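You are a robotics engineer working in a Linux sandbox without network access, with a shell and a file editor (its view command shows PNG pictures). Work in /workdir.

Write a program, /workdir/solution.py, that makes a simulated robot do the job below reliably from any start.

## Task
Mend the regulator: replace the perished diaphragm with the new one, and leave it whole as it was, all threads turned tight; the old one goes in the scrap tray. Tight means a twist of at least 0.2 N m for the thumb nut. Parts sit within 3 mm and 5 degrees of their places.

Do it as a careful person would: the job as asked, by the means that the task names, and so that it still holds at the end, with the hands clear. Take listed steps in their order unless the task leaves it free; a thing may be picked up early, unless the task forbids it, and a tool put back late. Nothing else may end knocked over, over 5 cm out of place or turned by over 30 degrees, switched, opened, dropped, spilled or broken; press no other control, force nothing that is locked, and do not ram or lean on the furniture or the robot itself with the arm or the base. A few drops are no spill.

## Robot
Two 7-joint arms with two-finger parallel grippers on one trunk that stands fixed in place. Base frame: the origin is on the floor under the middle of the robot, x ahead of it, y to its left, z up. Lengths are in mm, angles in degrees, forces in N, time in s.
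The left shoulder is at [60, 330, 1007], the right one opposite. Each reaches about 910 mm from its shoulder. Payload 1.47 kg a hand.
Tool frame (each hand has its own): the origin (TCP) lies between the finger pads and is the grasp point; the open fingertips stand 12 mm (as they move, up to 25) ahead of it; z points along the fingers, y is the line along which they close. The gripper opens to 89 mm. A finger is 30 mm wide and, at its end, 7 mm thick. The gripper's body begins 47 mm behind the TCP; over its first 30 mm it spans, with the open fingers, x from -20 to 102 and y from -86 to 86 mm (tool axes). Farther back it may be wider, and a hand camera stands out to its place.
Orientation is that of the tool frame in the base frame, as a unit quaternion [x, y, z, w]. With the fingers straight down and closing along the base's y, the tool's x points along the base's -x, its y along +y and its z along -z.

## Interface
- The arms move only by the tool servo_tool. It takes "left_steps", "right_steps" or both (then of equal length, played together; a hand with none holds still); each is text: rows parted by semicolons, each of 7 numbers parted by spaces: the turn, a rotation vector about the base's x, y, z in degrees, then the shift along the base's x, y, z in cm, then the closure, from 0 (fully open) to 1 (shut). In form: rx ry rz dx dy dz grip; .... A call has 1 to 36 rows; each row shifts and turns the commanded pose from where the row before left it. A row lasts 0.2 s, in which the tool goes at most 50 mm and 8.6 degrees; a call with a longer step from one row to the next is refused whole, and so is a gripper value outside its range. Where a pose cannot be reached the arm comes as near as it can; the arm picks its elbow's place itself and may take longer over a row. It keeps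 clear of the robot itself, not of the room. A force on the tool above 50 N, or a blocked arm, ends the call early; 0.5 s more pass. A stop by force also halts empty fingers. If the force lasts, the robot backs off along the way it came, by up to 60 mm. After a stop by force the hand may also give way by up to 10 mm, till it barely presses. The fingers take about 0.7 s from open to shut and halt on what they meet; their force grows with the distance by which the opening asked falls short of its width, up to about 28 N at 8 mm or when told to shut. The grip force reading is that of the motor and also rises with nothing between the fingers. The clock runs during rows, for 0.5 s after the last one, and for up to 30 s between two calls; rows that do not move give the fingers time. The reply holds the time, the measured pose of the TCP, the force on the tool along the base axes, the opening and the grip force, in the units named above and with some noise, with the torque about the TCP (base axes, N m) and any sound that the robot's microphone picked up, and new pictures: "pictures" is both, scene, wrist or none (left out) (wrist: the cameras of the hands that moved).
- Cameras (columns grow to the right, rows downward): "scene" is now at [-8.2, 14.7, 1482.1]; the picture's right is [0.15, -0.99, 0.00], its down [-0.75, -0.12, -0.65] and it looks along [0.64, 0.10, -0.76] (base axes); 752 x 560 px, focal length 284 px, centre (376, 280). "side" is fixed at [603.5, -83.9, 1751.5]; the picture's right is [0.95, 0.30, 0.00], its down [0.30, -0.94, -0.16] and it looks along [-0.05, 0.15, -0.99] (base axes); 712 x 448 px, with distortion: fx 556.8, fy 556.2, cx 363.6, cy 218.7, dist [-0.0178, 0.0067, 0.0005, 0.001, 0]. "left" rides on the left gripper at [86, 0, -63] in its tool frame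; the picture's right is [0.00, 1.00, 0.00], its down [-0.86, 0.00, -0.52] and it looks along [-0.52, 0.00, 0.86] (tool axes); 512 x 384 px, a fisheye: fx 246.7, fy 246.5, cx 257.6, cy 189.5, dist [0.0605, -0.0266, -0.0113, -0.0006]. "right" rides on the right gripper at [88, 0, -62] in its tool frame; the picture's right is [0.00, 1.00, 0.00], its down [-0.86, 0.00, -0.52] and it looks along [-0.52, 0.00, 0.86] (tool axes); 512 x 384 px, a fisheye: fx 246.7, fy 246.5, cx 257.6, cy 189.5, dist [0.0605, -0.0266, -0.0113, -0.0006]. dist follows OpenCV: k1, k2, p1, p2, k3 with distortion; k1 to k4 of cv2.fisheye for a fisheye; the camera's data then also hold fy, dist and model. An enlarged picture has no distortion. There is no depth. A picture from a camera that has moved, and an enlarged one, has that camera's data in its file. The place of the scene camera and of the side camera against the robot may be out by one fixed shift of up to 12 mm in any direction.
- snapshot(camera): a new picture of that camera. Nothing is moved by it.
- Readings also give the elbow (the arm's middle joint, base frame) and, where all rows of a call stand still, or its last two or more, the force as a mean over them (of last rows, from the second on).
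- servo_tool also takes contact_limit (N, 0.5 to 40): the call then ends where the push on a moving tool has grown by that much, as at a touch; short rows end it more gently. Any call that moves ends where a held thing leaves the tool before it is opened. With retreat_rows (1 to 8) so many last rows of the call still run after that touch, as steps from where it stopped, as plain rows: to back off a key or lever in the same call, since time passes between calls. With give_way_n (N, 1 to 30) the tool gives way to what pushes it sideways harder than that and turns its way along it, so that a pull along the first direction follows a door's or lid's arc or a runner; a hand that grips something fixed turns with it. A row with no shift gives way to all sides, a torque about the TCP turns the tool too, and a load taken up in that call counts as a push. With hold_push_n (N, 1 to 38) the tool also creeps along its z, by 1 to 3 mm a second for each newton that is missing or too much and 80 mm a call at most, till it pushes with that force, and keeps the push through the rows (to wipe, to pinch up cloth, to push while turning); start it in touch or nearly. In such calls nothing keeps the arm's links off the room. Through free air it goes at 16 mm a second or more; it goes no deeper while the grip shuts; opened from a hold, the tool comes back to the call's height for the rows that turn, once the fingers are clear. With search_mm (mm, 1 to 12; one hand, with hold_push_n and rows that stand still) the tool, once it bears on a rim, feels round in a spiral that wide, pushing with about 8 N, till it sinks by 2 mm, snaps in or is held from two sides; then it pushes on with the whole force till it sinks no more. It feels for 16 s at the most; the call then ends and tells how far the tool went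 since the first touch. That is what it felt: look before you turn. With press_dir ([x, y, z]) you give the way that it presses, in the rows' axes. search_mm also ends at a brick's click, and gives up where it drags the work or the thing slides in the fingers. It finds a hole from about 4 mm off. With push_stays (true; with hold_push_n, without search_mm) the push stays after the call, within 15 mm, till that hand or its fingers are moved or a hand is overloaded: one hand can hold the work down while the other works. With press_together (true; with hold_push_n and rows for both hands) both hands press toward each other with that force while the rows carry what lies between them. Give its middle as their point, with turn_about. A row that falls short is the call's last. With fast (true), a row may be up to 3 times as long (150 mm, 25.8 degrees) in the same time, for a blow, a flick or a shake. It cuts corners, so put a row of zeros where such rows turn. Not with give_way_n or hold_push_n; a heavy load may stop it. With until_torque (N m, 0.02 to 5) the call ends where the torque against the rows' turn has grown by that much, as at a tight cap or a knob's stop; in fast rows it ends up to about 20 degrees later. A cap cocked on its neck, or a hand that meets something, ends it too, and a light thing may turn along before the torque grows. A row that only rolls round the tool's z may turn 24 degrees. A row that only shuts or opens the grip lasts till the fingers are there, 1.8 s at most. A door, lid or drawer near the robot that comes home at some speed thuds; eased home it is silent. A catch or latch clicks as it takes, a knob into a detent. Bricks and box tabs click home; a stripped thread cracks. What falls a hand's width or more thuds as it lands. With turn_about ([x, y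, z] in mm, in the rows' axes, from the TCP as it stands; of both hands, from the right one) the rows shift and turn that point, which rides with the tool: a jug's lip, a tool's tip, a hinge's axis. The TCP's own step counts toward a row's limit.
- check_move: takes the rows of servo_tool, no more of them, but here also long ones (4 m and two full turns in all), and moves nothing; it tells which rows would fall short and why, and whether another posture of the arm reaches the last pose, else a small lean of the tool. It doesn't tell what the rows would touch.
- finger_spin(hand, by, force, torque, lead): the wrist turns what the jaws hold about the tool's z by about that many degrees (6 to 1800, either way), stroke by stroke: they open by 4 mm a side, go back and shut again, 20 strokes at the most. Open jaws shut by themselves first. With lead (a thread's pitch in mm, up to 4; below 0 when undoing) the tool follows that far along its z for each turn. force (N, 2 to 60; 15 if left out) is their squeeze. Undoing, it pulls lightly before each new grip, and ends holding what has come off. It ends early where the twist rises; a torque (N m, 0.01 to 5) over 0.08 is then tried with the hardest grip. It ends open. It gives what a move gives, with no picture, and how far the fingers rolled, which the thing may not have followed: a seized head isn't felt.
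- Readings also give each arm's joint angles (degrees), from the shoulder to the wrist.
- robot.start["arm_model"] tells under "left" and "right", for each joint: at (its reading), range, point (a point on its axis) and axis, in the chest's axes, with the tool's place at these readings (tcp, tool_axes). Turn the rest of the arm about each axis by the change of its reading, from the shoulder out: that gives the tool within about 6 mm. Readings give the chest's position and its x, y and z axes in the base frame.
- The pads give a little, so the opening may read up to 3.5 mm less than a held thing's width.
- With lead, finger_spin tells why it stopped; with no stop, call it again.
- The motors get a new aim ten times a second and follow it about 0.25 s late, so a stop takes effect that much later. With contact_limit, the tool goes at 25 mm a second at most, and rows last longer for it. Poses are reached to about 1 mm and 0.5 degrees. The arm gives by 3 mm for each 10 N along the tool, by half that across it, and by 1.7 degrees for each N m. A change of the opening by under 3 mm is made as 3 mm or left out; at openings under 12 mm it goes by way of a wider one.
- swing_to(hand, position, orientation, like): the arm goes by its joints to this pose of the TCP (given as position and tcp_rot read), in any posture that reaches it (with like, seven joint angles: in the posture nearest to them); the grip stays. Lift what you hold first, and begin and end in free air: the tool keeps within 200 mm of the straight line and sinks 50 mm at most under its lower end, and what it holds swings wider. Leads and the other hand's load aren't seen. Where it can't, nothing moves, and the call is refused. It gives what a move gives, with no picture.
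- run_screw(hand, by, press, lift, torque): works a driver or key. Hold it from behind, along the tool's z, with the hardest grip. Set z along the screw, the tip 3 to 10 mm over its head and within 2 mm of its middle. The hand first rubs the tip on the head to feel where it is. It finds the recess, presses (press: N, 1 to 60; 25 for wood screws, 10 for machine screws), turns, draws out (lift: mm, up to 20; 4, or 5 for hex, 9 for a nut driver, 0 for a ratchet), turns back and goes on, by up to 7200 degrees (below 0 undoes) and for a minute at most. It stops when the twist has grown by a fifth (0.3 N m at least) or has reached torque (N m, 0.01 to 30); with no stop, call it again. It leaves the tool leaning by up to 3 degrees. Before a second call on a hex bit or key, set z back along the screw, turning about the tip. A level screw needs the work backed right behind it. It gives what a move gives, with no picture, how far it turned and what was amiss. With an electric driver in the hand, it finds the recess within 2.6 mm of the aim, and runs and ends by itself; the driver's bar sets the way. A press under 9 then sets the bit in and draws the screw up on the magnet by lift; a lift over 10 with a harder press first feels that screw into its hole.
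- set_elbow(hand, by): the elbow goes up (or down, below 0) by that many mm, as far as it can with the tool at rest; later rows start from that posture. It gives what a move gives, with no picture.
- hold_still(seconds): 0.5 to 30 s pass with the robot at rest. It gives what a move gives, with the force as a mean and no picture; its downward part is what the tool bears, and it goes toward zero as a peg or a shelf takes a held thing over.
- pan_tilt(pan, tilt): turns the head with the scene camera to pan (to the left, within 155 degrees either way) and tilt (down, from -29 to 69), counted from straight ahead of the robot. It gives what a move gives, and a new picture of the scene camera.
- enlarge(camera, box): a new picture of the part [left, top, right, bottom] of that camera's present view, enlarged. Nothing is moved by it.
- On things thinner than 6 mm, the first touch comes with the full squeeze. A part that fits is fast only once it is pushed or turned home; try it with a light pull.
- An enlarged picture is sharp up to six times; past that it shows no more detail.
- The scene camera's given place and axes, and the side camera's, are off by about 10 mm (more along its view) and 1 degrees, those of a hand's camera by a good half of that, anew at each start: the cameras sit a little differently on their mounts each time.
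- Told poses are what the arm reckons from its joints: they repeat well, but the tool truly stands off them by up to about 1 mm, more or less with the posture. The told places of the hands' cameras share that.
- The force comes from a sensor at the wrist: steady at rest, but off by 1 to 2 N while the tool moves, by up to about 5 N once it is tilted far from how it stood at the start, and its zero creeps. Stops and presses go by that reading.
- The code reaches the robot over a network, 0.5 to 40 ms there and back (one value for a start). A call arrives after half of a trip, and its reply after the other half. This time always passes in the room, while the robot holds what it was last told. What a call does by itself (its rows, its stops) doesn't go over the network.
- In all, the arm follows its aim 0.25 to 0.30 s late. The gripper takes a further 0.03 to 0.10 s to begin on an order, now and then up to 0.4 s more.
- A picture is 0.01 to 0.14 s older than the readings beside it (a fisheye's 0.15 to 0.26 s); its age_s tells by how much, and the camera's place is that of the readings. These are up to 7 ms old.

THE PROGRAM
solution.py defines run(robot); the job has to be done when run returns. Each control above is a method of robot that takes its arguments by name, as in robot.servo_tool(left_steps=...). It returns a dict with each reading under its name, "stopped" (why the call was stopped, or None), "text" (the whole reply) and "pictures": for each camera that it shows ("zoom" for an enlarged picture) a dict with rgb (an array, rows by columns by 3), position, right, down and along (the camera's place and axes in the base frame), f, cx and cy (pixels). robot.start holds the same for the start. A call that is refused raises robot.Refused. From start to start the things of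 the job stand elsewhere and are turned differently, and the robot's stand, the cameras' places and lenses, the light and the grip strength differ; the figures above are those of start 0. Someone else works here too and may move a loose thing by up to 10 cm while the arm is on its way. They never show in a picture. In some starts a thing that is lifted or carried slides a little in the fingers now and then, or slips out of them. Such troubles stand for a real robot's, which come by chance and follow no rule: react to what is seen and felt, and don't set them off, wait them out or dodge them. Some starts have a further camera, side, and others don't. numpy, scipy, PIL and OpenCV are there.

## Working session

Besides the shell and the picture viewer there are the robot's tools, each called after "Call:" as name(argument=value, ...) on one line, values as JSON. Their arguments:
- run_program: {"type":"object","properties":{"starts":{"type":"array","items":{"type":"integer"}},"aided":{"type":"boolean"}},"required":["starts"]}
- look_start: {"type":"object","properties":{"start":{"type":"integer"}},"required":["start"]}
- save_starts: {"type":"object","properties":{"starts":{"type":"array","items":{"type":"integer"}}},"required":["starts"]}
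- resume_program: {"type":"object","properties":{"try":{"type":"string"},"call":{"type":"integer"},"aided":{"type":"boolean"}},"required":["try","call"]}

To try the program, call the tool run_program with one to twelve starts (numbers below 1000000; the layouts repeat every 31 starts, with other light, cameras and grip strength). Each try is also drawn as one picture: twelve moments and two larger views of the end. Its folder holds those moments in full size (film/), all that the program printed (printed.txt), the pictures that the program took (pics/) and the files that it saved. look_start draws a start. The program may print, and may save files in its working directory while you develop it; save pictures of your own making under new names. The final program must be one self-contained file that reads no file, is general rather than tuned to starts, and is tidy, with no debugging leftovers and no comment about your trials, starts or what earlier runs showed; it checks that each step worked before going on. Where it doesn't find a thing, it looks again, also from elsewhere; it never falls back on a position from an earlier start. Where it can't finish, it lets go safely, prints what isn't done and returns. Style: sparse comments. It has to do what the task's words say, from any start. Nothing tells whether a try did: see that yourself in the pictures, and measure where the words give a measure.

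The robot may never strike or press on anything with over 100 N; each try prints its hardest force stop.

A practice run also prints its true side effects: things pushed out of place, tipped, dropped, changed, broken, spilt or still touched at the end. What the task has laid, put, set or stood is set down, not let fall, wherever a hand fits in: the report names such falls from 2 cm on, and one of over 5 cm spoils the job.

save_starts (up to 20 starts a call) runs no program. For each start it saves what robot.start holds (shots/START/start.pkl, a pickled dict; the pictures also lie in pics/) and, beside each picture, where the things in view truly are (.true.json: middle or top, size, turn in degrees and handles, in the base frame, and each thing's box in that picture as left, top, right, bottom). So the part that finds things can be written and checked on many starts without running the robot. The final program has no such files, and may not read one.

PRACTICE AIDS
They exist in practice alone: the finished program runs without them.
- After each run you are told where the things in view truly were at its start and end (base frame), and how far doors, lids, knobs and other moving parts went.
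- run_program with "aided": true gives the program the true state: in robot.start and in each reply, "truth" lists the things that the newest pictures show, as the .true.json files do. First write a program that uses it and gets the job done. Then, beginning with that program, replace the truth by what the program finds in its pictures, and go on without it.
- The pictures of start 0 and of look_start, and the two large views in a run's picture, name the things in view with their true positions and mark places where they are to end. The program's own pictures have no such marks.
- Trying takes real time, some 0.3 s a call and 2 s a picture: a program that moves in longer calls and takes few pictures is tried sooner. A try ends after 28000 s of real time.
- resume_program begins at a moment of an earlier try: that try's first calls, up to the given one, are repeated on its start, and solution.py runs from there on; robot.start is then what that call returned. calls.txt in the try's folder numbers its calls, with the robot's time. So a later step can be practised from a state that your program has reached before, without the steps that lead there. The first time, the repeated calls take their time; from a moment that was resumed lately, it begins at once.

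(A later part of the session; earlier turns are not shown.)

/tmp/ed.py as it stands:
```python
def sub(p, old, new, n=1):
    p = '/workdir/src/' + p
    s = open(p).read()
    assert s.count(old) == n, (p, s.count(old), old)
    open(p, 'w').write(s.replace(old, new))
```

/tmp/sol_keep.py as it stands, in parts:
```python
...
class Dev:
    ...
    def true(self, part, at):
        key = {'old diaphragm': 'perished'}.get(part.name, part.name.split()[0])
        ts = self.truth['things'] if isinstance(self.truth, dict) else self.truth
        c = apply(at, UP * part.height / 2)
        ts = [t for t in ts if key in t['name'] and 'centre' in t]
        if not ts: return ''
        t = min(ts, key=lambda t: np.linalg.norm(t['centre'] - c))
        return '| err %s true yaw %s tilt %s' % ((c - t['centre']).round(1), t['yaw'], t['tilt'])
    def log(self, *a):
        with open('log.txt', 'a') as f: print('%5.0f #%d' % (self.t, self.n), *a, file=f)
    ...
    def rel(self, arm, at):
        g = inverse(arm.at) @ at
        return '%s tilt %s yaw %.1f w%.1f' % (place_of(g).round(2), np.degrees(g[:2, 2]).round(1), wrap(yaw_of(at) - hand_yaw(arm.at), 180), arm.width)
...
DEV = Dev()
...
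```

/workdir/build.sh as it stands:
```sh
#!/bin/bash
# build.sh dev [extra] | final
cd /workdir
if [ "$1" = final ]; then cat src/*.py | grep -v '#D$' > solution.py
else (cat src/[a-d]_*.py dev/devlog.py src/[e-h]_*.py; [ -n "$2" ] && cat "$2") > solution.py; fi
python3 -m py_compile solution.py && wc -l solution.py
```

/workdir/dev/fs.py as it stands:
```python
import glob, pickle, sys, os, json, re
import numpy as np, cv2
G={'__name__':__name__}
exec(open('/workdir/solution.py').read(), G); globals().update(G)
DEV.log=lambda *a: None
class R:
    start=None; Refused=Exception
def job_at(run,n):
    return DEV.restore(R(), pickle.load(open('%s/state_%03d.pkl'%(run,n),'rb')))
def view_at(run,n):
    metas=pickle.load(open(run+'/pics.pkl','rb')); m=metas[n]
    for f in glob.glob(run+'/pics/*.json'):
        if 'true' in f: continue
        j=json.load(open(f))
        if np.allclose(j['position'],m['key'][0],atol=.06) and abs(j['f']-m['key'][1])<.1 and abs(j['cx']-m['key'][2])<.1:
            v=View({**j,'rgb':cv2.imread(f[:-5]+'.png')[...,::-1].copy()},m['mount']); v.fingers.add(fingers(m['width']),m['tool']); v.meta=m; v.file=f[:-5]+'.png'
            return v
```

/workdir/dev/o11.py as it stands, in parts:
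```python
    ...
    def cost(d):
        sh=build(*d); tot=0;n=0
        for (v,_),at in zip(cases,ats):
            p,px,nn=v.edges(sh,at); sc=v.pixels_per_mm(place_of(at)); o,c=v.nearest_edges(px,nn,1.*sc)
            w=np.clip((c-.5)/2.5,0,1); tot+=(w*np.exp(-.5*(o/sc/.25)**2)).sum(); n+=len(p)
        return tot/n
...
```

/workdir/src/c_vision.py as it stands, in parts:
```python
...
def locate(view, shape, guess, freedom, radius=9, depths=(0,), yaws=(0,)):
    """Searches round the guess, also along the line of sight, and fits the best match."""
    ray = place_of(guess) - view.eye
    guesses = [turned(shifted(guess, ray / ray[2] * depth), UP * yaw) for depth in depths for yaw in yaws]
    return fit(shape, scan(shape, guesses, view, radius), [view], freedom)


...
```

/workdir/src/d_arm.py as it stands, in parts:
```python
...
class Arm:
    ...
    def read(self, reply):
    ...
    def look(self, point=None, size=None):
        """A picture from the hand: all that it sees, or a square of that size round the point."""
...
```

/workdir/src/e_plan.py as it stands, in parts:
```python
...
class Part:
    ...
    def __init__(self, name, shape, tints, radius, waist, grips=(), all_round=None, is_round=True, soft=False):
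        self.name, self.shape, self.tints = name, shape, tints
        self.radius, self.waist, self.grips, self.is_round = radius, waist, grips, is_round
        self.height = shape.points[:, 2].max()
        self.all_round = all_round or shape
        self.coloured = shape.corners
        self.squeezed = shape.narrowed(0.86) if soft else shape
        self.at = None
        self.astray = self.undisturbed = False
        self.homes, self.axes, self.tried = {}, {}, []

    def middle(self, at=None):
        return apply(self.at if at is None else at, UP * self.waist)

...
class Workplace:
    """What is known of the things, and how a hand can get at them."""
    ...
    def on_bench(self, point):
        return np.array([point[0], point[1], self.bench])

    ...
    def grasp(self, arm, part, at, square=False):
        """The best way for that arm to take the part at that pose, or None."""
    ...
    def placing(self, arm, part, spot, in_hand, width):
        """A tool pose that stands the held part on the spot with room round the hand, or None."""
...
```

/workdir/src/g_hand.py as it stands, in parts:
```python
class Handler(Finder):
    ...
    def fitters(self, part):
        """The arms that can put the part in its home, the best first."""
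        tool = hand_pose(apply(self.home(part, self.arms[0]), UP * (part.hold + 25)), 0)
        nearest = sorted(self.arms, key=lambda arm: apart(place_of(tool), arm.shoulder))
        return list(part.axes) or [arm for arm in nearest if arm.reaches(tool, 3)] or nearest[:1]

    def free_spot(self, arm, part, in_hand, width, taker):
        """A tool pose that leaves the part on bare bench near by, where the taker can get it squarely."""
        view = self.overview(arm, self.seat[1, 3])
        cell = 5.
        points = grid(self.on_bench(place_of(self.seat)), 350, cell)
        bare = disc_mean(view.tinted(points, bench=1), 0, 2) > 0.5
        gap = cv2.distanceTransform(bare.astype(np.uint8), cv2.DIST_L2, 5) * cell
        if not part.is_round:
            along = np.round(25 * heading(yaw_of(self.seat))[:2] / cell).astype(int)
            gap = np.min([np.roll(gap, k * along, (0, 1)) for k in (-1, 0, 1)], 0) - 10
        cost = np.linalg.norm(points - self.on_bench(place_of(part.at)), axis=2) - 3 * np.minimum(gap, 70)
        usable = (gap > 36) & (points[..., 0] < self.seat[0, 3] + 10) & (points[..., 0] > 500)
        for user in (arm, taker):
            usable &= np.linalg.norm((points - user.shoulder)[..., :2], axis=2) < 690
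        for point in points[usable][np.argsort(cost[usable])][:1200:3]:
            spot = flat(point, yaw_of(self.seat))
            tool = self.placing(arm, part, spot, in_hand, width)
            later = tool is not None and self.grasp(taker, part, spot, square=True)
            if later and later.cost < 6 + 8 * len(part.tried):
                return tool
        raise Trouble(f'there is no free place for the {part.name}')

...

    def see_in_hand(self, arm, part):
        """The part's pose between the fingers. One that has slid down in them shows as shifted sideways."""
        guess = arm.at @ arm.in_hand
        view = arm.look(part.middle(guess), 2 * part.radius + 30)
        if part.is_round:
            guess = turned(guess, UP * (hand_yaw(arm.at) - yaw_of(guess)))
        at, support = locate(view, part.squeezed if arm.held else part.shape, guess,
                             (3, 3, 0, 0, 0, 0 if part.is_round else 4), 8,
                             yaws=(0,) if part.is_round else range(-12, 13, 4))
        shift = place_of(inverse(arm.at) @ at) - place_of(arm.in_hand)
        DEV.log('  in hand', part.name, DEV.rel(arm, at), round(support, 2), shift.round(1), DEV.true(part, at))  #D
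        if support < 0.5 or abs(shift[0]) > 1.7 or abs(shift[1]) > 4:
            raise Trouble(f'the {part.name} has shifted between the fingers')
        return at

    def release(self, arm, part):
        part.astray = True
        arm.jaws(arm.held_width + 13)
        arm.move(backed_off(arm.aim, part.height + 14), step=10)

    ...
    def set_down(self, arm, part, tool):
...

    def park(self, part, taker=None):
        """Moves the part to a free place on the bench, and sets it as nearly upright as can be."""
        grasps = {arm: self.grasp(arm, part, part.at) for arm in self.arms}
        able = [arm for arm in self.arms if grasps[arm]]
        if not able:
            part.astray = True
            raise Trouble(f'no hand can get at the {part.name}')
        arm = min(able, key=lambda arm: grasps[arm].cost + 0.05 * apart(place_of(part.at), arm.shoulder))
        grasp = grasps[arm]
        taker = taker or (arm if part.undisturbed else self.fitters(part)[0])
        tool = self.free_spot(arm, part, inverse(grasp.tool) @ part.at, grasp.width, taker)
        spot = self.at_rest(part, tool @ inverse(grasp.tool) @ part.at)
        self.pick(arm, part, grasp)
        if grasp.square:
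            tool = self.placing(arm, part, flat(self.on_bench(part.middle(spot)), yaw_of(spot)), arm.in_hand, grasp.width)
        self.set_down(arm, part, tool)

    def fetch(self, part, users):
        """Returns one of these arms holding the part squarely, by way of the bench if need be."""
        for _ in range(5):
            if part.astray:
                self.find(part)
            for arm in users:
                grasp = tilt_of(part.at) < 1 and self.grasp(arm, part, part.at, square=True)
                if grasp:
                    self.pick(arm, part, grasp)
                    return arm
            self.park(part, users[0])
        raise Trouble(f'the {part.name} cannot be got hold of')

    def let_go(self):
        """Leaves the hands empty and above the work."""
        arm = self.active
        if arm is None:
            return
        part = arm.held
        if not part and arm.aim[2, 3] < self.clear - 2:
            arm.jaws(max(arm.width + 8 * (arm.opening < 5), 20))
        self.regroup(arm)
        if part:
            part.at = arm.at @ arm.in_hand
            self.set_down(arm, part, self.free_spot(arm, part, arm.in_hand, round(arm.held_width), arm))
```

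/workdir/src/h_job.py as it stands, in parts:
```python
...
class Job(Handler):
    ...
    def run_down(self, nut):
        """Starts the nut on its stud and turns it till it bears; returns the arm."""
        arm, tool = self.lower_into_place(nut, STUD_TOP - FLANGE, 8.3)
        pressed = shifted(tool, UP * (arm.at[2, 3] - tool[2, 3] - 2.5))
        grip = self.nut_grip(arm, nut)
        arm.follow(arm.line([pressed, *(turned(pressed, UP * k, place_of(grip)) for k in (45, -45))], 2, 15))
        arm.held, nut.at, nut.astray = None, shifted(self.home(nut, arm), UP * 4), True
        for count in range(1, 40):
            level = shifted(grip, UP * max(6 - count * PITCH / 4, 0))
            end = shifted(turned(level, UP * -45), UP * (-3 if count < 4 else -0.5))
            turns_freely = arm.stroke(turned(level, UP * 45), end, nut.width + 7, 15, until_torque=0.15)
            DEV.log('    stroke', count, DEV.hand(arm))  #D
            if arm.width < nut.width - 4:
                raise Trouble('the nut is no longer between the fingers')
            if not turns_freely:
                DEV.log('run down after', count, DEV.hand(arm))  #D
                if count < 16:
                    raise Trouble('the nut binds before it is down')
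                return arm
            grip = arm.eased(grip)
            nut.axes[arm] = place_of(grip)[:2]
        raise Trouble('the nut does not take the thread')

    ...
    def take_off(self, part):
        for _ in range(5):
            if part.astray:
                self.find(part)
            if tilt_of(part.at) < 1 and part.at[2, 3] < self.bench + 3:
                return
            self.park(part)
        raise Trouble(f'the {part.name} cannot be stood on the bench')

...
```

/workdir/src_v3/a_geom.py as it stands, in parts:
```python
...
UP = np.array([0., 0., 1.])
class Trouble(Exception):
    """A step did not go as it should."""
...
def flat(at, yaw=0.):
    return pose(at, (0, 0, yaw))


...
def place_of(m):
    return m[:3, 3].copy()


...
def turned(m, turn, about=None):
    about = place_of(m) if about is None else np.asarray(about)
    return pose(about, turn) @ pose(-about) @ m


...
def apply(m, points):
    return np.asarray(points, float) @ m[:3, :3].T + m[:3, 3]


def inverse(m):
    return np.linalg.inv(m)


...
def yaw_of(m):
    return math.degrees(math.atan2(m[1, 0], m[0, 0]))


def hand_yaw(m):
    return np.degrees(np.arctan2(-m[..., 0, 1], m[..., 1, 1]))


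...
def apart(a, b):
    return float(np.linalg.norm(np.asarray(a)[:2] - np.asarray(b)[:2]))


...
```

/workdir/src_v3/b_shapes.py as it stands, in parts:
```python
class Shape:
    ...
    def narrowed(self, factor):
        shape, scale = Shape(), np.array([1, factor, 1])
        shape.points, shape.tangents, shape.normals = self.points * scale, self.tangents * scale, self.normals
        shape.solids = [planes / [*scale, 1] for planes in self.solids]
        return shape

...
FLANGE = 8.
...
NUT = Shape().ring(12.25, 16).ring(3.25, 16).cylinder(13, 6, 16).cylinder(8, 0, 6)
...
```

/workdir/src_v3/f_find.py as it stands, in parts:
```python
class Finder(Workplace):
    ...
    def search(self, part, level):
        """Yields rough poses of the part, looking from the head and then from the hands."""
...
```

```bash
cd /workdir && cat > /tmp/e4.py <<'EOF'
exec(open('/tmp/ed.py').read())
sub('g_hand.py', '''    def free_spot(self, arm, part, in_hand, width, taker):
        """A tool pose that leaves the part on bare bench near by, where the taker can get it squarely."""
''', '''    def free_spot(self, arm, part, in_hand, width, takers=()):
        """A tool pose that leaves the part on bare bench near by, if possible where one of the takers can get it."""
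''')
sub('g_hand.py', '''        for user in (arm, taker):
            usable &= np.linalg.norm((points - user.shoulder)[..., :2], axis=2) < 690
        for point in points[usable][np.argsort(cost[usable])][:1200:3]:
            spot = flat(point, yaw_of(self.seat))
            tool = self.placing(arm, part, spot, in_hand, width)
            later = tool is not None and self.grasp(taker, part, spot, square=True)
            if later and later.cost < 6 + 8 * len(part.tried):
                return tool
''', '''        spots = points[usable][np.argsort(cost[usable])]
        for taker, fuss in [(taker, 6) for taker in sorted(takers, key=lambda taker: taker is not arm)] + [(arm, 20)]:
            distance = np.max([np.linalg.norm((spots - user.shoulder)[:, :2], axis=1) for user in (arm, taker)], 0)
            for point in spots[distance < 690][:1200:3]:
                spot = flat(point, yaw_of(self.seat))
                tool = self.placing(arm, part, spot, in_hand, width)
                later = tool is not None and self.grasp(taker, part, spot, square=True)
                if later and later.cost < fuss + 8 * len(part.tried):
                    return tool
''')
sub('g_hand.py', "    def park(self, part, taker=None):", "    def park(self, part, takers):")
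sub('g_hand.py', '''        taker = taker or (arm if part.undisturbed else self.fitters(part)[0])
        tool = self.free_spot(arm, part, inverse(grasp.tool) @ part.at, grasp.width, taker)
''', '''        tool = self.free_spot(arm, part, inverse(grasp.tool) @ part.at, grasp.width, takers)
''')
sub('g_hand.py', '''            tool = self.placing(arm, part, flat(self.on_bench(part.middle(spot)), yaw_of(spot)), arm.in_hand, grasp.width)
        self.set_down(arm, part, tool)
''', '''            spot = flat(self.on_bench(part.middle(spot)), yaw_of(spot))
            exact = self.placing(arm, part, spot, arm.in_hand, grasp.width)
            tool = tool if exact is None else exact
        self.set_down(arm, part, tool)
''')
sub('g_hand.py', "            self.park(part, users[0])\n", "            self.park(part, users)\n")
sub('g_hand.py', "round(arm.held_width), arm))", "round(arm.held_width)))")
sub('h_job.py', "            self.park(part)\n", "            self.park(part, self.fitters(part))\n")
EOF
python3 /tmp/e4.py && ./build.sh dev && sed -n '/def park/,/def fetch/p' src/g_hand.py; for d in runs/024_*; do grep -h "in hand" $d/log.txt | sed 's/.*in hand//; s/\[.*yaw.* w[0-9.]* \(.*\) | err.*/\1/' | tr '\n' ';'; echo; done; grep -h "lower\|searched" runs/024_*/log.txt | awk '{$1="";$2=""; print}' | cut -c1-60 | sort | head -70
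```

```text
1529 solution.py
    def park(self, part, takers):
        """Moves the part to a free place on the bench, and sets it as nearly upright as can be."""
        grasps = {arm: self.grasp(arm, part, part.at) for arm in self.arms}
        able = [arm for arm in self.arms if grasps[arm]]
        if not able:
            part.astray = True
            raise Trouble(f'no hand can get at the {part.name}')
        arm = min(able, key=lambda arm: grasps[arm].cost + 0.05 * apart(place_of(part.at), arm.shoulder))
        grasp = grasps[arm]
        tool = self.free_spot(arm, part, inverse(grasp.tool) @ part.at, grasp.width, takers)
        spot = self.at_rest(part, tool @ inverse(grasp.tool) @ part.at)
        self.pick(arm, part, grasp)
        if grasp.square:
            spot = flat(self.on_bench(part.middle(spot)), yaw_of(spot))
            exact = self.placing(arm, part, spot, arm.in_hand, grasp.width)
            tool = tool if exact is None else exact
        self.set_down(arm, part, tool)

    def fetch(self, part, users):
 thumb nut 1.0 [0.  0.1 0. ]; thumb nut 0.99 [ 0.2 -0.1 -0. ];
 thumb nut 1.0 [-0.1 -0.   0. ]; thumb nut 1.0 [0.7 0.  0. ]; new diaphragm 0.86 [ 0.1  0.7 -0. ]; cover 0.81 [ 0.5  0.4 -0. ]; thumb nut 1.0 [-0.6  0.3 -0. ]; thumb nut 0.73 [ 3.3 -0.8 -0. ]; thumb nut 1.0 [-0.1  0.3  0. ];
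 thumb nut 1.0 [0.4 0.2 0. ]; thumb nut 0.99 [-0.7  0.   0. ]; new diaphragm 0.86 [-0.7 -1.1  0. ]; cover 0.83 [-0.2 -0.  -0. ]; thumb nut 1.0 [ 0.6  0.  -0. ]; thumb nut 1.0 [ 0.3 -0.4 -0. ];
 thumb nut 1.0 [-0.1  0.3 -0. ]; thumb nut 1.0 [-0.1  0.   0. ]; new diaphragm 0.82 [ 0.3 -0.4 -0. ]; cover 0.86 [-0.8 -0.2  0. ]; thumb nut 1.0 [-0.2  0.5 -0. ]; thumb nut 0.99 [-0.1 -0.  -0. ];
 thumb nut 0.97 [0.3 0.3 0. ]; thumb nut 0.99 [-0.3  0.1  0. ]; new diaphragm 0.87 [-0.3 -0.   0. ]; cover 0.82 [-0.8 -0.2 -0. ]; thumb nut 1.0 [-1.  -0.2  0. ]; thumb nut 0.99 [-0.4  0.4  0. ];
 thumb nut 1.0 [ 0.3 -0.1 -0. ]; thumb nut 0.97 [ 0.8 -0.3  0. ]; new diaphragm 0.9 [-0.4 -1.  -0. ]; cover 0.8 [-0.4 -0.8  0. ]; thumb nut 1.0 [-0.   1.3 -0. ]; thumb nut 0.99 [-0.3 -1.2 -0. ];
 thumb nut 1.0 [ 0.1 -0.2 -0. ]; thumb nut 1.0 [ 0.1 -0.1  0. ]; new diaphragm 0.9 [-0.2 -0.2 -0. ]; cover 0.82 [0.2 0.4 0. ]; thumb nut 1.0 [ 0.4  0.4 -0. ]; thumb nut 1.0 [-0.2  0.4  0. ];
 thumb nut 1.0 [ 0.4 -0.3  0. ]; thumb nut 1.0 [ 0.7  0.1 -0. ]; new diaphragm 0.77 [ 0.3 -1.2  0. ]; cover 0.77 [-0.4 -2.1  0. ]; thumb nut 1.0 [ 0.4 -1.1 -0. ]; thumb nut 0.99 [-0.6 -0.1 -0. ];
 thumb nut 1.0 [-0.1 -0.3  0. ]; thumb nut 0.99 [-0.1 -0.2  0. ]; new diaphragm 0.83 [-0.1  0.7  0. ]; cover 0.79 [0.1 0.1 0. ]; thumb nut 1.0 [ 0.2  0.1 -0. ]; thumb nut 1.0 [-1.1  0.3 -0. ];
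 thumb nut 0.99 [-0.   0.1 -0. ]; thumb nut 1.0 [ 0. -0.  0.]; new diaphragm 0.82 [ 0.4 -0.9 -0. ]; cover 0.74 [ 1.  -0.4 -0. ]; thumb nut 0.99 [ 0.4 -0.5 -0. ]; thumb nut 1.0 [ 0.4 -1.1  0. ];
  lower cover [ 0.6 -0.1 0.4] [704.6 79.4 835.3] y89.4 t0.1 
  lower cover [-0.1 -0.1 0.4] [ 656.1 -119.8 836.1] y-90.6 t
  lower cover [-0.1 0. 0.1] [654.7 -69.9 835.2] y-89.0 t0.0 
  lower cover [-0.1 0.5 0.2] [655.1 -20.9 834.3] y-90.2 t0.3
  lower cover [-0.1 0.6 16.2] [655.9 -18.9 851. ] y-90.8 t0.
  lower cover [0.1 0. 0.2] [656.1 31. 834.6] y89.7 t0.2 w34.
  lower cover [0.1 0.4 0. ] [654.8 -20.2 835.4] y-90.2 t0.2 
  lower cover [0.2 0.3 1.1] [ 655. -120.2 835.7] y-90.9 t0.1
  lower cover [0.7 0.1 0.5] [655.2 -19.7 835.5] y-90.2 t0.3 
  lower new diaphragm [ 0. -0. 0.5] [654.5 -19.6 829.4] y-89
  lower new diaphragm [ 0.4 0.1 -0.4] [704.4 80.2 828.2] y89
  lower new diaphragm [ 0.8 0.2 -0. ] [655.6 -70.3 828.9] y-
  lower new diaphragm [-0. 0.1 -0.3] [656. -19.5 828.1] y-90
  lower new diaphragm [-0.1 0.3 -0.1] [655.1 -21.6 827.6] y-
  lower new diaphragm [-0.2 0.3 -0. ] [655.8 31.4 827.8] y89
  lower new diaphragm [0. 0.2 2.8] [ 656.2 -119.2 832.3] y-9
  lower new diaphragm [0.5 0.3 0.3] [655.2 -20.7 828.7] y-90
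  lower new diaphragm [0.5 0.9 0.6] [ 655.3 -119.2 829.8] y-
  lower thumb nut [ 0. -0.1 8.4] [654.6 -62.3 843.9] y-90.8 
  lower thumb nut [-0. -0.3 5.8] [655.1 -65.5 841.5] y-89.6 
  lower thumb nut [-0. 1. 6.2] [654.9 -64. 841.6] y-89.8 t0.
  lower thumb nut [-0.2 -0.3 5.6] [ 655.2 -164.1 842.5] y-90
  lower thumb nut [-0.2 -0.3 5.8] [ 655.1 -163.3 841.9] y-90
  lower thumb nut [-0.3 0.1 5.8] [654.2 23.4 841.2] y89.2 t0
  lower thumb nut [-0.3 0.5 6.1] [655.4 -75.9 841.9] y-90.5 
  lower thumb nut [-0.3 0.6 5.6] [654.9 24.7 841.1] y89.8 t0
  lower thumb nut [-0.4 0.4 6.2] [655.3 75.7 841. ] y89.2 t0
  lower thumb nut [-0.4 0.5 5.3] [704.9 123.6 841.3] y89.7 t
  lower thumb nut [-0.5 -1. 8.9] [654.3 23.3 843.6] y89.5 t0
  lower thumb nut [0. 0.4 8.4] [655.2 -64.6 842.9] y-90.0 t0
  lower thumb nut [0.1 0.1 5.8] [655.1 -75.9 842.2] y-91.0 t
  lower thumb nut [0.1 0.2 7.8] [654.6 23.6 843. ] y89.8 t0.
  lower thumb nut [0.1 0.6 6.2] [704.8 35.6 841.7] y89.8 t0.
  lower thumb nut [0.3 0.4 8.6] [655.9 -25.5 844. ] y-89.2 t
  lower thumb nut [0.4 0.1 6. ] [ 655.6 -114.6 841.7] y-88.9
  lower thumb nut [0.8 0.1 8.9] [656. -12. 844.6] y-90.6 t0.
  searched {'search_mm': 3} cover [-0.2 0.4 -1.2] [655.8 -19
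  searched {'search_mm': 3} thumb nut [ 0.4 -1.9 5.2] [655. 
  searched {'search_mm': 3} thumb nut [ 0.6 -1.9 5.6] [655.8
  searched {'search_mm': 3} thumb nut [0.1 1. 5.8] [654.9 25
  searched {} cover [-0.2 -0.1 8.8] [655.8 -19.6 843.6] y-91
  searched {} new diaphragm [ 0.5 0.2 -0.4] [ 656.7 -119.2 8
  searched {} thumb nut [-0.1 -0.3 5.9] [655.5 -26.2 841.3] 
  searched {} thumb nut [-0.1 -1.1 6. ] [655.1 -13.2 841.7] 
  searched {} thumb nut [-0.2 -1.1 8.9] [654.6 23.2 843.6] y
  searched {} thumb nut [0.3 0.5 8.4] [655.5 -64.5 842.9] y-
  searched {} thumb nut [0.8 0.1 8.5] [655.4 -62.1 844. ] y-
```

```bash
cd /workdir && cat > /tmp/t.py <<'EOF'
exec(open('/workdir/dev/fs.py').read())
W=Workplace(); nut=W.nuts[0]
def vec(s): return np.array([float(x) for x in s.split()])
rows=[]
for run in sorted(glob.glob('runs/024_*')+glob.glob('runs/021_*')+glob.glob('runs/020_*')):
    L=open(run+'/log.txt').read().split('\n'); homes=[]
    for i,l in enumerate(L):
        if 'in hand thumb nut' not in l: continue
        n=int(re.search(r'#(\d+)',l).group(1)); v=view_at(run,n); tool=v.meta['tool']
        ih=vec(re.search(r'nut \[(.*?)\]',l).group(1))
        if abs(ih[0])>2.5: 
            if v.meta['width']>30: homes.append(None)
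            continue
        guess=flat(apply(tool,ih),0)
        res=[]
        for shape,fz in ((NUT,0),(NUT,.7),(NUT,1.5),(NUT,5)):
            at,s=locate(v,shape,guess,(3,3,fz,0,0,0),3)
            res.append(place_of(at))
        res=np.array(res)
        if v.meta['width']>30: homes.append((v.meta['side'],res,tool)); continue
        nxt=[m for m in L[i+1:i+12] if 'lower thumb' in m or 'searched' in m]
        if not nxt: continue
        first=re.findall(r'\[(.*?)\]',nxt[0]); last=re.findall(r'\[(.*?)\]',nxt[-1])
        end=vec(last[1])
        st=[vec(re.findall(r'\[(.*?)\]',m)[0]) for m in L[i+1:i+45] if re.search(r'stroke ([5-9]|1\d) ',m)]
        h=[h for h in homes if h and h[0]==v.meta['side'] and apart(h[1][0],end)<8]
        if not h or not st: continue
        pred=h[0][1]-(res-place_of(tool))
        sg=np.sign(tool[1,0])
        print(run[5:],v.meta['side'][0],'h %.1f'%vec(first[0])[2],'at-first %5.1f'%(sg*(vec(first[1])[1]-end[1])),'pred-end tool x',(sg*(pred[:,1]-end[1])).round(1),'dz home',(h[0][1][1:,2]-h[0][1][0,2]).round(1),'dz hand',(res[1:,2]-res[0,2]).round(1),'y %.1f'%(pred[0,0]-end[0]))
EOF
python3 /tmp/t.py
```

```text
020_start10 l h 8.2 at-first  -0.0 pred-end tool x [0.2 0.4 0.5 0.5] dz home [-0.1 -0.1 -0.1] dz hand [-0.3 -0.4 -0.4] y 0.1
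020_start10 r h 5.8 at-first   0.0 pred-end tool x [0.1 0.1 0.2 0.2] dz home [-0.1 -0.2 -0.2] dz hand [-0.2 -0.3 -0.3] y -0.0
020_start15 r h 7.5 at-first   0.0 pred-end tool x [-0.2 -0.1 -0.1 -0.1] dz home [-0. -0. -0.] dz hand [-0.  -0.  -0.1] y -0.3
020_start15 r h 5.9 at-first   0.0 pred-end tool x [-0.1 -0.1 -0.  -0. ] dz home [-0.1 -0.1 -0.1] dz hand [-0.1 -0.1 -0.1] y 0.0
020_start2 r h 5.8 at-first   0.0 pred-end tool x [-0.1 -0.1 -0.1 -0.1] dz home [-0.  -0.1 -0.1] dz hand [-0. -0. -0.] y 0.4
020_start6 l h 5.5 at-first  -0.0 pred-end tool x [-0.3 -0.3 -0.3 -0.3] dz home [-0.  -0.1 -0.1] dz hand [ 0. -0. -0.] y 0.0
020_start6 r h 6.0 at-first   0.0 pred-end tool x [ 0.  -0.  -0.1 -0.1] dz home [0.1 0.1 0.1] dz hand [0.1 0.2 0.2] y -0.3
021_start1 l h 6.1 at-first  -0.0 pred-end tool x [-0.  -0.1 -0.1 -0.1] dz home [-0. -0. -0.] dz hand [0. 0. 0.] y 0.1
021_start1 l h 6.2 at-first  -0.0 pred-end tool x [0.4 0.4 0.3 0.3] dz home [-0.1 -0.1 -0.1] dz hand [-0. -0. -0.] y 0.1
021_start2 r h 6.0 at-first   0.0 pred-end tool x [0.1 0.1 0.1 0.1] dz home [-0. -0. -0.] dz hand [-0. -0. -0.] y -0.2
021_start2 r h 6.2 at-first   0.0 pred-end tool x [0.4 0.4 0.5 0.5] dz home [-0.1 -0.2 -0.2] dz hand [-0.2 -0.3 -0.3] y -0.0
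021_start3 l h 5.7 at-first  -0.0 pred-end tool x [-0.2 -0.4 -0.4 -0.5] dz home [-0.1 -0.1 -0.1] dz hand [0.1 0.1 0.1] y 0.3
021_start3 r h 5.5 at-first   0.0 pred-end tool x [-0.1 -0.2 -0.3 -0.3] dz home [-0.1 -0.1 -0.1] dz hand [0.  0.1 0.1] y 0.2
021_start4 l h 6.2 at-first  -0.0 pred-end tool x [-0.2 -0.5 -0.6 -0.6] dz home [-0.3 -0.3 -0.4] dz hand [-0. -0. -0.] y 0.3
021_start4 r h 6.2 at-first   0.0 pred-end tool x [0.2 0.2 0.2 0.2] dz home [-0.1 -0.2 -0.2] dz hand [-0.1 -0.2 -0.2] y -0.0
021_start5 r h 5.6 at-first   0.0 pred-end tool x [-0.  -0.1 -0.1 -0.1] dz home [-0.1 -0.1 -0.1] dz hand [-0.  -0.  -0.1] y -0.0
021_start5 r h 5.5 at-first   0.0 pred-end tool x [-0.1 -0.1 -0.  -0. ] dz home [-0. -0. -0.] dz hand [-0.  -0.1 -0.1] y 0.3
021_start7 l h 6.2 at-first  -0.0 pred-end tool x [-0.4 -0.4 -0.4 -0.4] dz home [-0. -0. -0.] dz hand [-0. -0. -0.] y -0.3
021_start7 r h 7.5 at-first   0.0 pred-end tool x [0.5 0.3 0.2 0.2] dz home [-0.1 -0.1 -0.1] dz hand [0.1 0.1 0.1] y -0.3
021_start8 l h 5.6 at-first  -0.0 pred-end tool x [-0.8 -0.8 -0.8 -0.8] dz home [0.1 0.1 0.1] dz hand [0.1 0.1 0.1] y 0.3
021_start8 r h 5.8 at-first   0.0 pred-end tool x [0.2 0.3 0.4 0.4] dz home [-0. -0. -0.] dz hand [-0.1 -0.2 -0.2] y 0.0
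021_start9 r h 9.0 at-first   0.3 pred-end tool x [-0.2 -0.3 -0.3 -0.3] dz home [-0.1 -0.1 -0.1] dz hand [-0. -0. -0.] y -0.3
021_start9 r h 5.8 at-first   0.0 pred-end tool x [-0.3 -0.4 -0.4 -0.5] dz home [-0. -0. -0.] dz hand [0.1 0.1 0.2] y -0.4
024_start1 l h 5.3 at-first  -0.0 pred-end tool x [0.4 0.2 0.1 0.1] dz home [0.1 0.1 0.1] dz hand [0.3 0.4 0.5] y 0.4
024_start1 l h 6.2 at-first  -0.0 pred-end tool x [0.5 0.4 0.4 0.4] dz home [-0.2 -0.3 -0.4] dz hand [-0.1 -0.2 -0.2] y -0.0
024_start11 l h 7.8 at-first  -0.0 pred-end tool x [ 0.2 -0.3 -0.4 -0.5] dz home [-0.7 -0.9 -1. ] dz hand [-0.2 -0.4 -0.4] y -0.1
024_start11 r h 6.2 at-first   0.0 pred-end tool x [-1.1 -0.6 -0.4 -0.3] dz home [0.  0.1 0.1] dz hand [-0.4 -0.5 -0.6] y -0.2
024_start12 l h 5.6 at-first  -0.0 pred-end tool x [ 0.6  0.1 -0.1 -0.1] dz home [-0.2 -0.3 -0.3] dz hand [0.2 0.3 0.3] y 0.3
024_start12 r h 5.8 at-first   0.0 pred-end tool x [0.3 0.3 0.4 0.4] dz home [-0.2 -0.3 -0.3] dz hand [-0.3 -0.4 -0.4] y 0.1
024_start13 r h 8.6 at-first   0.7 pred-end tool x [0.4 0.5 0.6 0.6] dz home [-0.2 -0.3 -0.3] dz hand [-0.3 -0.5 -0.6] y 0.1
024_start13 r h 6.0 at-first   0.0 pred-end tool x [-0.1  0.1  0.2  0.2] dz home [-0.1 -0.1 -0.1] dz hand [-0.2 -0.3 -0.4] y -0.6
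024_start14 l h 8.9 at-first   2.0 pred-end tool x [1.  0.9 0.8 0.9] dz home [-0.2 -0.3 -0.3] dz hand [-0.1 -0.2 -0.2] y -0.1
024_start14 r h 8.4 at-first   2.3 pred-end tool x [1.6 1.3 1.2 1.1] dz home [-0.4 -0.6 -0.6] dz hand [-0.1 -0.2 -0.2] y -0.9
024_start33 r h 6.1 at-first   0.0 pred-end tool x [-0.4 -0.3 -0.3 -0.2] dz home [0.1 0.1 0.1] dz hand [-0.  -0.  -0.1] y 0.2
024_start33 r h 5.6 at-first   0.0 pred-end tool x [ 0.3 -0.1 -0.3 -0.4] dz home [-0.1 -0.1 -0.1] dz hand [0.2 0.3 0.4] y 0.2
024_start37 l h 6.2 at-first  -0.0 pred-end tool x [0.4 0.1 0.1 0. ] dz home [-0.4 -0.5 -0.6] dz hand [-0.2 -0.2 -0.3] y 0.4
024_start37 r h 8.9 at-first   1.2 pred-end tool x [1.1 0.8 0.7 0.6] dz home [-0.5 -0.7 -0.8] dz hand [-0.2 -0.3 -0.3] y -0.1
024_start41 l h 5.8 at-first  -0.0 pred-end tool x [0.1 0.2 0.2 0.3] dz home [-0.3 -0.4 -0.4] dz hand [-0.4 -0.5 -0.6] y 0.1
024_start41 r h 8.4 at-first   1.8 pred-end tool x [1.8 0.8 0.3 0.2] dz home [-0.1 -0.1 -0.2] dz hand [0.7 1.  1. ] y -0.4
024_start9 r h 5.8 at-first   0.0 pred-end tool x [ 0.1 -0.  -0.1 -0.1] dz home [0. 0. 0.] dz hand [0.1 0.1 0.1] y -0.1
024_start9 r h 5.8 at-first   0.0 pred-end tool x [0.2 0.1 0.1 0.1] dz home [-0.1 -0.2 -0.2] dz hand [-0.1 -0.1 -0.1] y 0.2
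```

```bash
cd /workdir && cat > /tmp/e5.py <<'EOF'
exec(open('/tmp/ed.py').read())
s = open('/workdir/src/g_hand.py').read()
a = s.index('    def see_in_hand'); b = s.index('    def release')
s = s[:a] + '''    def see_in_hand(self, arm, part):
        """The part's pose between the fingers, which must still be near the one it was gripped in."""
        guess = arm.at @ arm.in_hand
        view = arm.look(part.middle(guess), 2 * part.radius + 30)
        if part.is_round:
            guess = turned(guess, UP * (hand_yaw(arm.at) - yaw_of(guess)))
        # Rubber is squeezed out of shape, so its size in the picture does not tell its distance.
        shape, depth = (part.shape.narrowed(0.86), 0) if part.soft else (part.shape, 1.5)
        spin, yaws = (0, (0,)) if part.is_round else (4, range(-12, 13, 4))
        at, support = locate(view, shape, guess, (3, 3, depth, 0, 0, spin), 8, yaws=yaws)
        shift = place_of(inverse(arm.at) @ at) - place_of(arm.in_hand)
        DEV.log('  in hand', part.name, DEV.rel(arm, at), round(support, 2), shift.round(1), DEV.true(part, at))  #D
        if support < 0.5 or (np.abs(shift) > (2, 4, 2.2)).any():
            raise Trouble(f'the {part.name} has shifted between the fingers')
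        return at

''' + s[b:]
open('/workdir/src/g_hand.py', 'w').write(s)
sub('e_plan.py', "        self.squeezed = shape.narrowed(0.86) if soft else shape\n", "")
sub('e_plan.py', "        self.radius, self.waist, self.grips, self.is_round = radius, waist, grips, is_round\n",
 "        self.radius, self.waist, self.grips = radius, waist, grips\n        self.is_round, self.soft = is_round, soft\n")
sub('h_job.py', "STUD_TOP - FLANGE, 8.3)", "STUD_TOP - FLANGE, 7.2)")
EOF
python3 /tmp/e5.py && ./build.sh dev
```

```text
1530 solution.py
```

Call:
run_program(starts=[0,14,31,32,34,35,36,38,39,40], aided=true)

```text
start 0: the program ran to its end; ended at 1077 s after 478 calls; force stops 0; side effects: none; picture: runs/025_start0/film.png
truly, at the start (base frame, mm): new diaphragm middle [608.0, -197.0, 751.0], turned -146.0 degrees; regulator cover middle [655.0, -20.0, 814.0], turned -90.0 degrees; thumb nut middle [655.0, 24.0, 816.0], turned -90.0 degrees; thumb nut middle [655.0, -64.0, 816.0], turned -90.0 degrees; scrap top [655.0, 250.0, 744.0], turned -90.0 degrees
truly, at the end (base frame, mm): new diaphragm middle [655.0, -20.0, 806.0], turned -143.0 degrees; regulator cover middle [655.0, -20.0, 814.0], turned -90.0 degrees; thumb nut middle [655.0, 24.0, 816.0], turned -155.0 degrees; thumb nut middle [655.0, -64.0, 816.0], turned -77.0 degrees; perished diaphragm middle [656.0, 249.0, 755.0], turned -90.0 degrees; scrap top [656.0, 249.0, 744.0], turned -90.0 degrees
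While taking off the second nut: the thumb nut slipped out of the fingers.
While fitting the cover: the cover slipped out of the fingers.
While fitting the first nut: the thumb nut slipped out of the fingers.
While fitting the first nut: the fingers met something on the way to the thumb nut.
While fitting the first nut: the thumb nut slipped out of the fingers.
While fitting the first nut: the thumb nut slipped out of the fingers.
While fitting the second nut: the thumb nut slipped out of the fingers.

start 14: the program ran to its end; ended at 786 s after 335 calls; force stops 0; side effects: none; picture: runs/025_start14/film.png
truly, at the start (base frame, mm): new diaphragm middle [727.0, -198.0, 751.0], turned -78.0 degrees; regulator cover middle [655.0, -20.0, 814.0], turned -90.0 degrees; thumb nut middle [655.0, 24.0, 816.0], turned -90.0 degrees; thumb nut middle [655.0, -64.0, 816.0], turned -90.0 degrees; scrap top [655.0, 250.0, 744.0], turned -90.0 degrees
truly, at the end (base frame, mm): new diaphragm middle [654.0, -21.0, 806.0], turned -139.0 degrees; regulator cover middle [654.0, -21.0, 814.0], turned -90.0 degrees; thumb nut middle [655.0, 24.0, 816.0], turned -74.0 degrees; thumb nut middle [655.0, -64.0, 816.0], turned -75.0 degrees; perished diaphragm middle [655.0, 250.0, 755.0], turned -90.0 degrees; scrap top [655.0, 250.0, 744.0], turned -90.0 degrees

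start 31: the program ran to its end; ended at 783 s after 329 calls; force stops 0; side effects: none; picture: runs/025_start31/film.png
truly, at the start (base frame, mm): new diaphragm middle [608.0, -197.0, 751.0], turned -146.0 degrees; regulator cover middle [655.0, -20.0, 814.0], turned -90.0 degrees; thumb nut middle [655.0, 24.0, 816.0], turned -90.0 degrees; thumb nut middle [655.0, -64.0, 816.0], turned -90.0 degrees; scrap top [655.0, 250.0, 744.0], turned -90.0 degrees
truly, at the end (base frame, mm): new diaphragm middle [656.0, -20.0, 806.0], turned -145.0 degrees; regulator cover middle [656.0, -20.0, 814.0], turned -90.0 degrees; thumb nut middle [655.0, 24.0, 816.0], turned -93.0 degrees; thumb nut middle [655.0, -64.0, 816.0], turned -77.0 degrees; perished diaphragm middle [655.0, 250.0, 755.0], turned -90.0 degrees; scrap top [655.0, 250.0, 744.0], turned -90.0 degrees

start 32: the program ran to its end; ended at 792 s after 339 calls; force stops 0; side effects: none; picture: runs/025_start32/film.png
truly, at the start (base frame, mm): new diaphragm middle [617.0, -86.0, 751.0], turned -117.0 degrees; regulator cover middle [705.0, 80.0, 814.0], turned -90.0 degrees; thumb nut middle [705.0, 124.0, 816.0], turned -90.0 degrees; thumb nut middle [705.0, 36.0, 816.0], turned -90.0 degrees; scrap top [705.0, 350.0, 744.0], turned -90.0 degrees; scrap tray middle [705.0, 350.0, 754.0], turned -90.0 degrees
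truly, at the end (base frame, mm): new diaphragm middle [706.0, 80.0, 806.0], turned -116.0 degrees; regulator cover middle [706.0, 80.0, 814.0], turned -90.0 degrees; thumb nut middle [705.0, 124.0, 816.0], turned -77.0 degrees; thumb nut middle [705.0, 36.0, 816.0], turned -77.0 degrees; perished diaphragm middle [706.0, 349.0, 755.0], turned -91.0 degrees; scrap top [706.0, 350.0, 744.0], turned -90.0 degrees
While fitting the second nut: the thumb nut slipped out of the fingers.

start 34: the program ran to its end; ended at 1521 s after 716 calls; force stops 0; side effects: none; picture: runs/025_start34/film.png
truly, at the start (base frame, mm): new diaphragm middle [626.0, -127.0, 751.0], turned 99.0 degrees; regulator cover middle [655.0, 30.0, 814.0], turned -90.0 degrees; thumb nut middle [655.0, 74.0, 816.0], turned -90.0 degrees; thumb nut middle [655.0, -14.0, 816.0], turned -90.0 degrees; scrap top [655.0, 300.0, 744.0], turned -90.0 degrees; scrap tray middle [655.0, 300.0, 754.0], turned -90.0 degrees
truly, at the end (base frame, mm): new diaphragm middle [655.0, 31.0, 806.0], turned 101.0 degrees; regulator cover middle [655.0, 29.0, 814.0], turned -90.0 degrees; thumb nut middle [655.0, 74.0, 816.0], turned -114.0 degrees; thumb nut middle [655.0, -14.0, 816.0], turned -71.0 degrees; perished diaphragm middle [654.0, 300.0, 755.0], turned -86.0 degrees; scrap top [655.0, 300.0, 744.0], turned -90.0 degrees
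While fitting the first nut: the thumb nut slipped out of the fingers.
While fitting the first nut: the thumb nut slipped out of the fingers.
While fitting the first nut: the nut is no longer between the fingers.
While fitting the first nut: the thumb nut has shifted between the fingers.
While fitting the first nut: the thumb nut cannot be got hold of.
While fitting the first nut: the thumb nut cannot be got hold of.
While fitting the first nut: the thumb nut slipped out of the fingers.

start 35: the program ran to its end; ended at 940 s after 401 calls; force stops 0; side effects: none; picture: runs/025_start35/film.png
truly, at the start (base frame, mm): new diaphragm middle [608.0, -302.0, 751.0], turned -122.0 degrees; regulator cover middle [655.0, -20.0, 814.0], turned -90.0 degrees; thumb nut middle [655.0, 24.0, 816.0], turned -90.0 degrees; thumb nut middle [655.0, -64.0, 816.0], turned -90.0 degrees; scrap top [655.0, 250.0, 744.0], turned -90.0 degrees; scrap tray middle [655.0, 250.0, 754.0], turned -90.0 degrees
truly, at the end (base frame, mm): new diaphragm middle [656.0, -20.0, 806.0], turned -127.0 degrees; regulator cover middle [655.0, -20.0, 814.0], turned -90.0 degrees; thumb nut middle [655.0, 24.0, 816.0], turned -76.0 degrees; thumb nut middle [655.0, -64.0, 816.0], turned 175.0 degrees; perished diaphragm middle [655.0, 250.0, 755.0], turned -90.0 degrees; scrap top [655.0, 250.0, 744.0], turned -90.0 degrees
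While taking off the second nut: the thumb nut slipped out of the fingers.
While fitting the cover: the cover slipped out of the fingers.
While fitting the cover: the cover slipped out of the fingers.
While fitting the cover: the cover is no longer where it was.
NOTE t=554 heard: thud | stopped in row 6 (right hand): the held thing left the tool; the commanded pose is now
While fitting the cover: the cover slipped out of the fingers.
While fitting the second nut: the thumb nut slipped out of the fingers.

start 36: the program ran to its end; ended at 783 s after 330 calls; force stops 0; side effects: none; picture: runs/025_start36/film.png
truly, at the start (base frame, mm): new diaphragm middle [593.0, -282.0, 751.0], turned -88.0 degrees; regulator cover middle [655.0, -70.0, 814.0], turned -90.0 degrees; thumb nut middle [655.0, -26.0, 816.0], turned -90.0 degrees; thumb nut middle [655.0, -114.0, 816.0], turned -90.0 degrees; scrap top [655.0, 200.0, 744.0], turned -90.0 degrees; scrap tray middle [655.0, 200.0, 754.0], turned -90.0 degrees
truly, at the end (base frame, mm): new diaphragm middle [654.0, -70.0, 806.0], turned -88.0 degrees; regulator cover middle [655.0, -70.0, 814.0], turned -90.0 degrees; thumb nut middle [655.0, -26.0, 816.0], turned -66.0 degrees; thumb nut middle [655.0, -114.0, 816.0], turned -76.0 degrees; perished diaphragm middle [654.0, 199.0, 755.0], turned -90.0 degrees; scrap top [655.0, 200.0, 744.0], turned -90.0 degrees
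While fitting the cover: the cover slipped out of the fingers.

start 38: the program ran to its end; ended at 788 s after 336 calls; force stops 0; side effects: none; picture: runs/025_start38/film.png
truly, at the start (base frame, mm): new diaphragm middle [683.0, -165.0, 751.0], turned -160.0 degrees; regulator cover middle [655.0, -20.0, 814.0], turned -90.0 degrees; thumb nut middle [655.0, 24.0, 816.0], turned -90.0 degrees; thumb nut middle [655.0, -64.0, 816.0], turned -90.0 degrees; scrap top [655.0, 250.0, 744.0], turned -90.0 degrees
truly, at the end (base frame, mm): new diaphragm middle [655.0, -20.0, 806.0], turned -160.0 degrees; regulator cover middle [655.0, -20.0, 814.0], turned -90.0 degrees; thumb nut middle [655.0, 24.0, 816.0], turned -75.0 degrees; thumb nut middle [655.0, -64.0, 816.0], turned -77.0 degrees; perished diaphragm middle [654.0, 249.0, 755.0], turned -91.0 degrees; scrap top [655.0, 250.0, 744.0], turned -90.0 degrees
While fitting the new diaphragm: the new diaphragm is no longer where it was.

start 39: the program ran to its end; ended at 1020 s after 441 calls; force stops 0; side effects: none; picture: runs/025_start39/film.png
truly, at the start (base frame, mm): new diaphragm middle [658.0, -162.0, 751.0], turned 103.0 degrees; regulator cover middle [655.0, -20.0, 814.0], turned -90.0 degrees; thumb nut middle [655.0, 24.0, 816.0], turned -90.0 degrees; thumb nut middle [655.0, -64.0, 816.0], turned -90.0 degrees; scrap top [655.0, 250.0, 744.0], turned -90.0 degrees; scrap tray middle [655.0, 250.0, 754.0], turned -90.0 degrees; regulator leaflet middle [853.0, 246.0, 873.0], turned -85.0 degrees
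truly, at the end (base frame, mm): new diaphragm middle [656.0, -20.0, 806.0], turned 103.0 degrees; regulator cover middle [655.0, -20.0, 814.0], turned -90.0 degrees; thumb nut middle [655.0, 24.0, 816.0], turned -28.0 degrees; thumb nut middle [655.0, -64.0, 816.0], turned -78.0 degrees; perished diaphragm middle [655.0, 250.0, 755.0], turned -89.0 degrees; scrap top [655.0, 250.0, 744.0], turned -90.0 degrees
While fitting the first nut: the thumb nut slipped out of the fingers.
While fitting the first nut: the thumb nut does not sit as it should.
NOTE t=653 heard: thud | stopped in row 13 (right hand): the held thing left the tool; the commanded pose is no
While fitting the first nut: the thumb nut slipped out of the fingers.

start 40: the program ran to its end; ended at 783 s after 330 calls; force stops 0; side effects: none; picture: runs/025_start40/film.png
truly, at the start (base frame, mm): new diaphragm middle [641.0, -302.0, 751.0], turned 60.0 degrees; regulator cover middle [655.0, -120.0, 814.0], turned -90.0 degrees; thumb nut middle [655.0, -76.0, 816.0], turned -90.0 degrees; thumb nut middle [655.0, -164.0, 816.0], turned -90.0 degrees; scrap top [655.0, 150.0, 744.0], turned -90.0 degrees
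truly, at the end (base frame, mm): new diaphragm middle [655.0, -120.0, 806.0], turned 60.0 degrees; regulator cover middle [656.0, -121.0, 814.0], turned -90.0 degrees; thumb nut middle [655.0, -76.0, 816.0], turned -74.0 degrees; thumb nut middle [655.0, -164.0, 816.0], turned -77.0 degrees; perished diaphragm middle [654.0, 149.0, 755.0], turned -90.0 degrees; scrap top [655.0, 150.0, 744.0], turned -90.0 degrees
```

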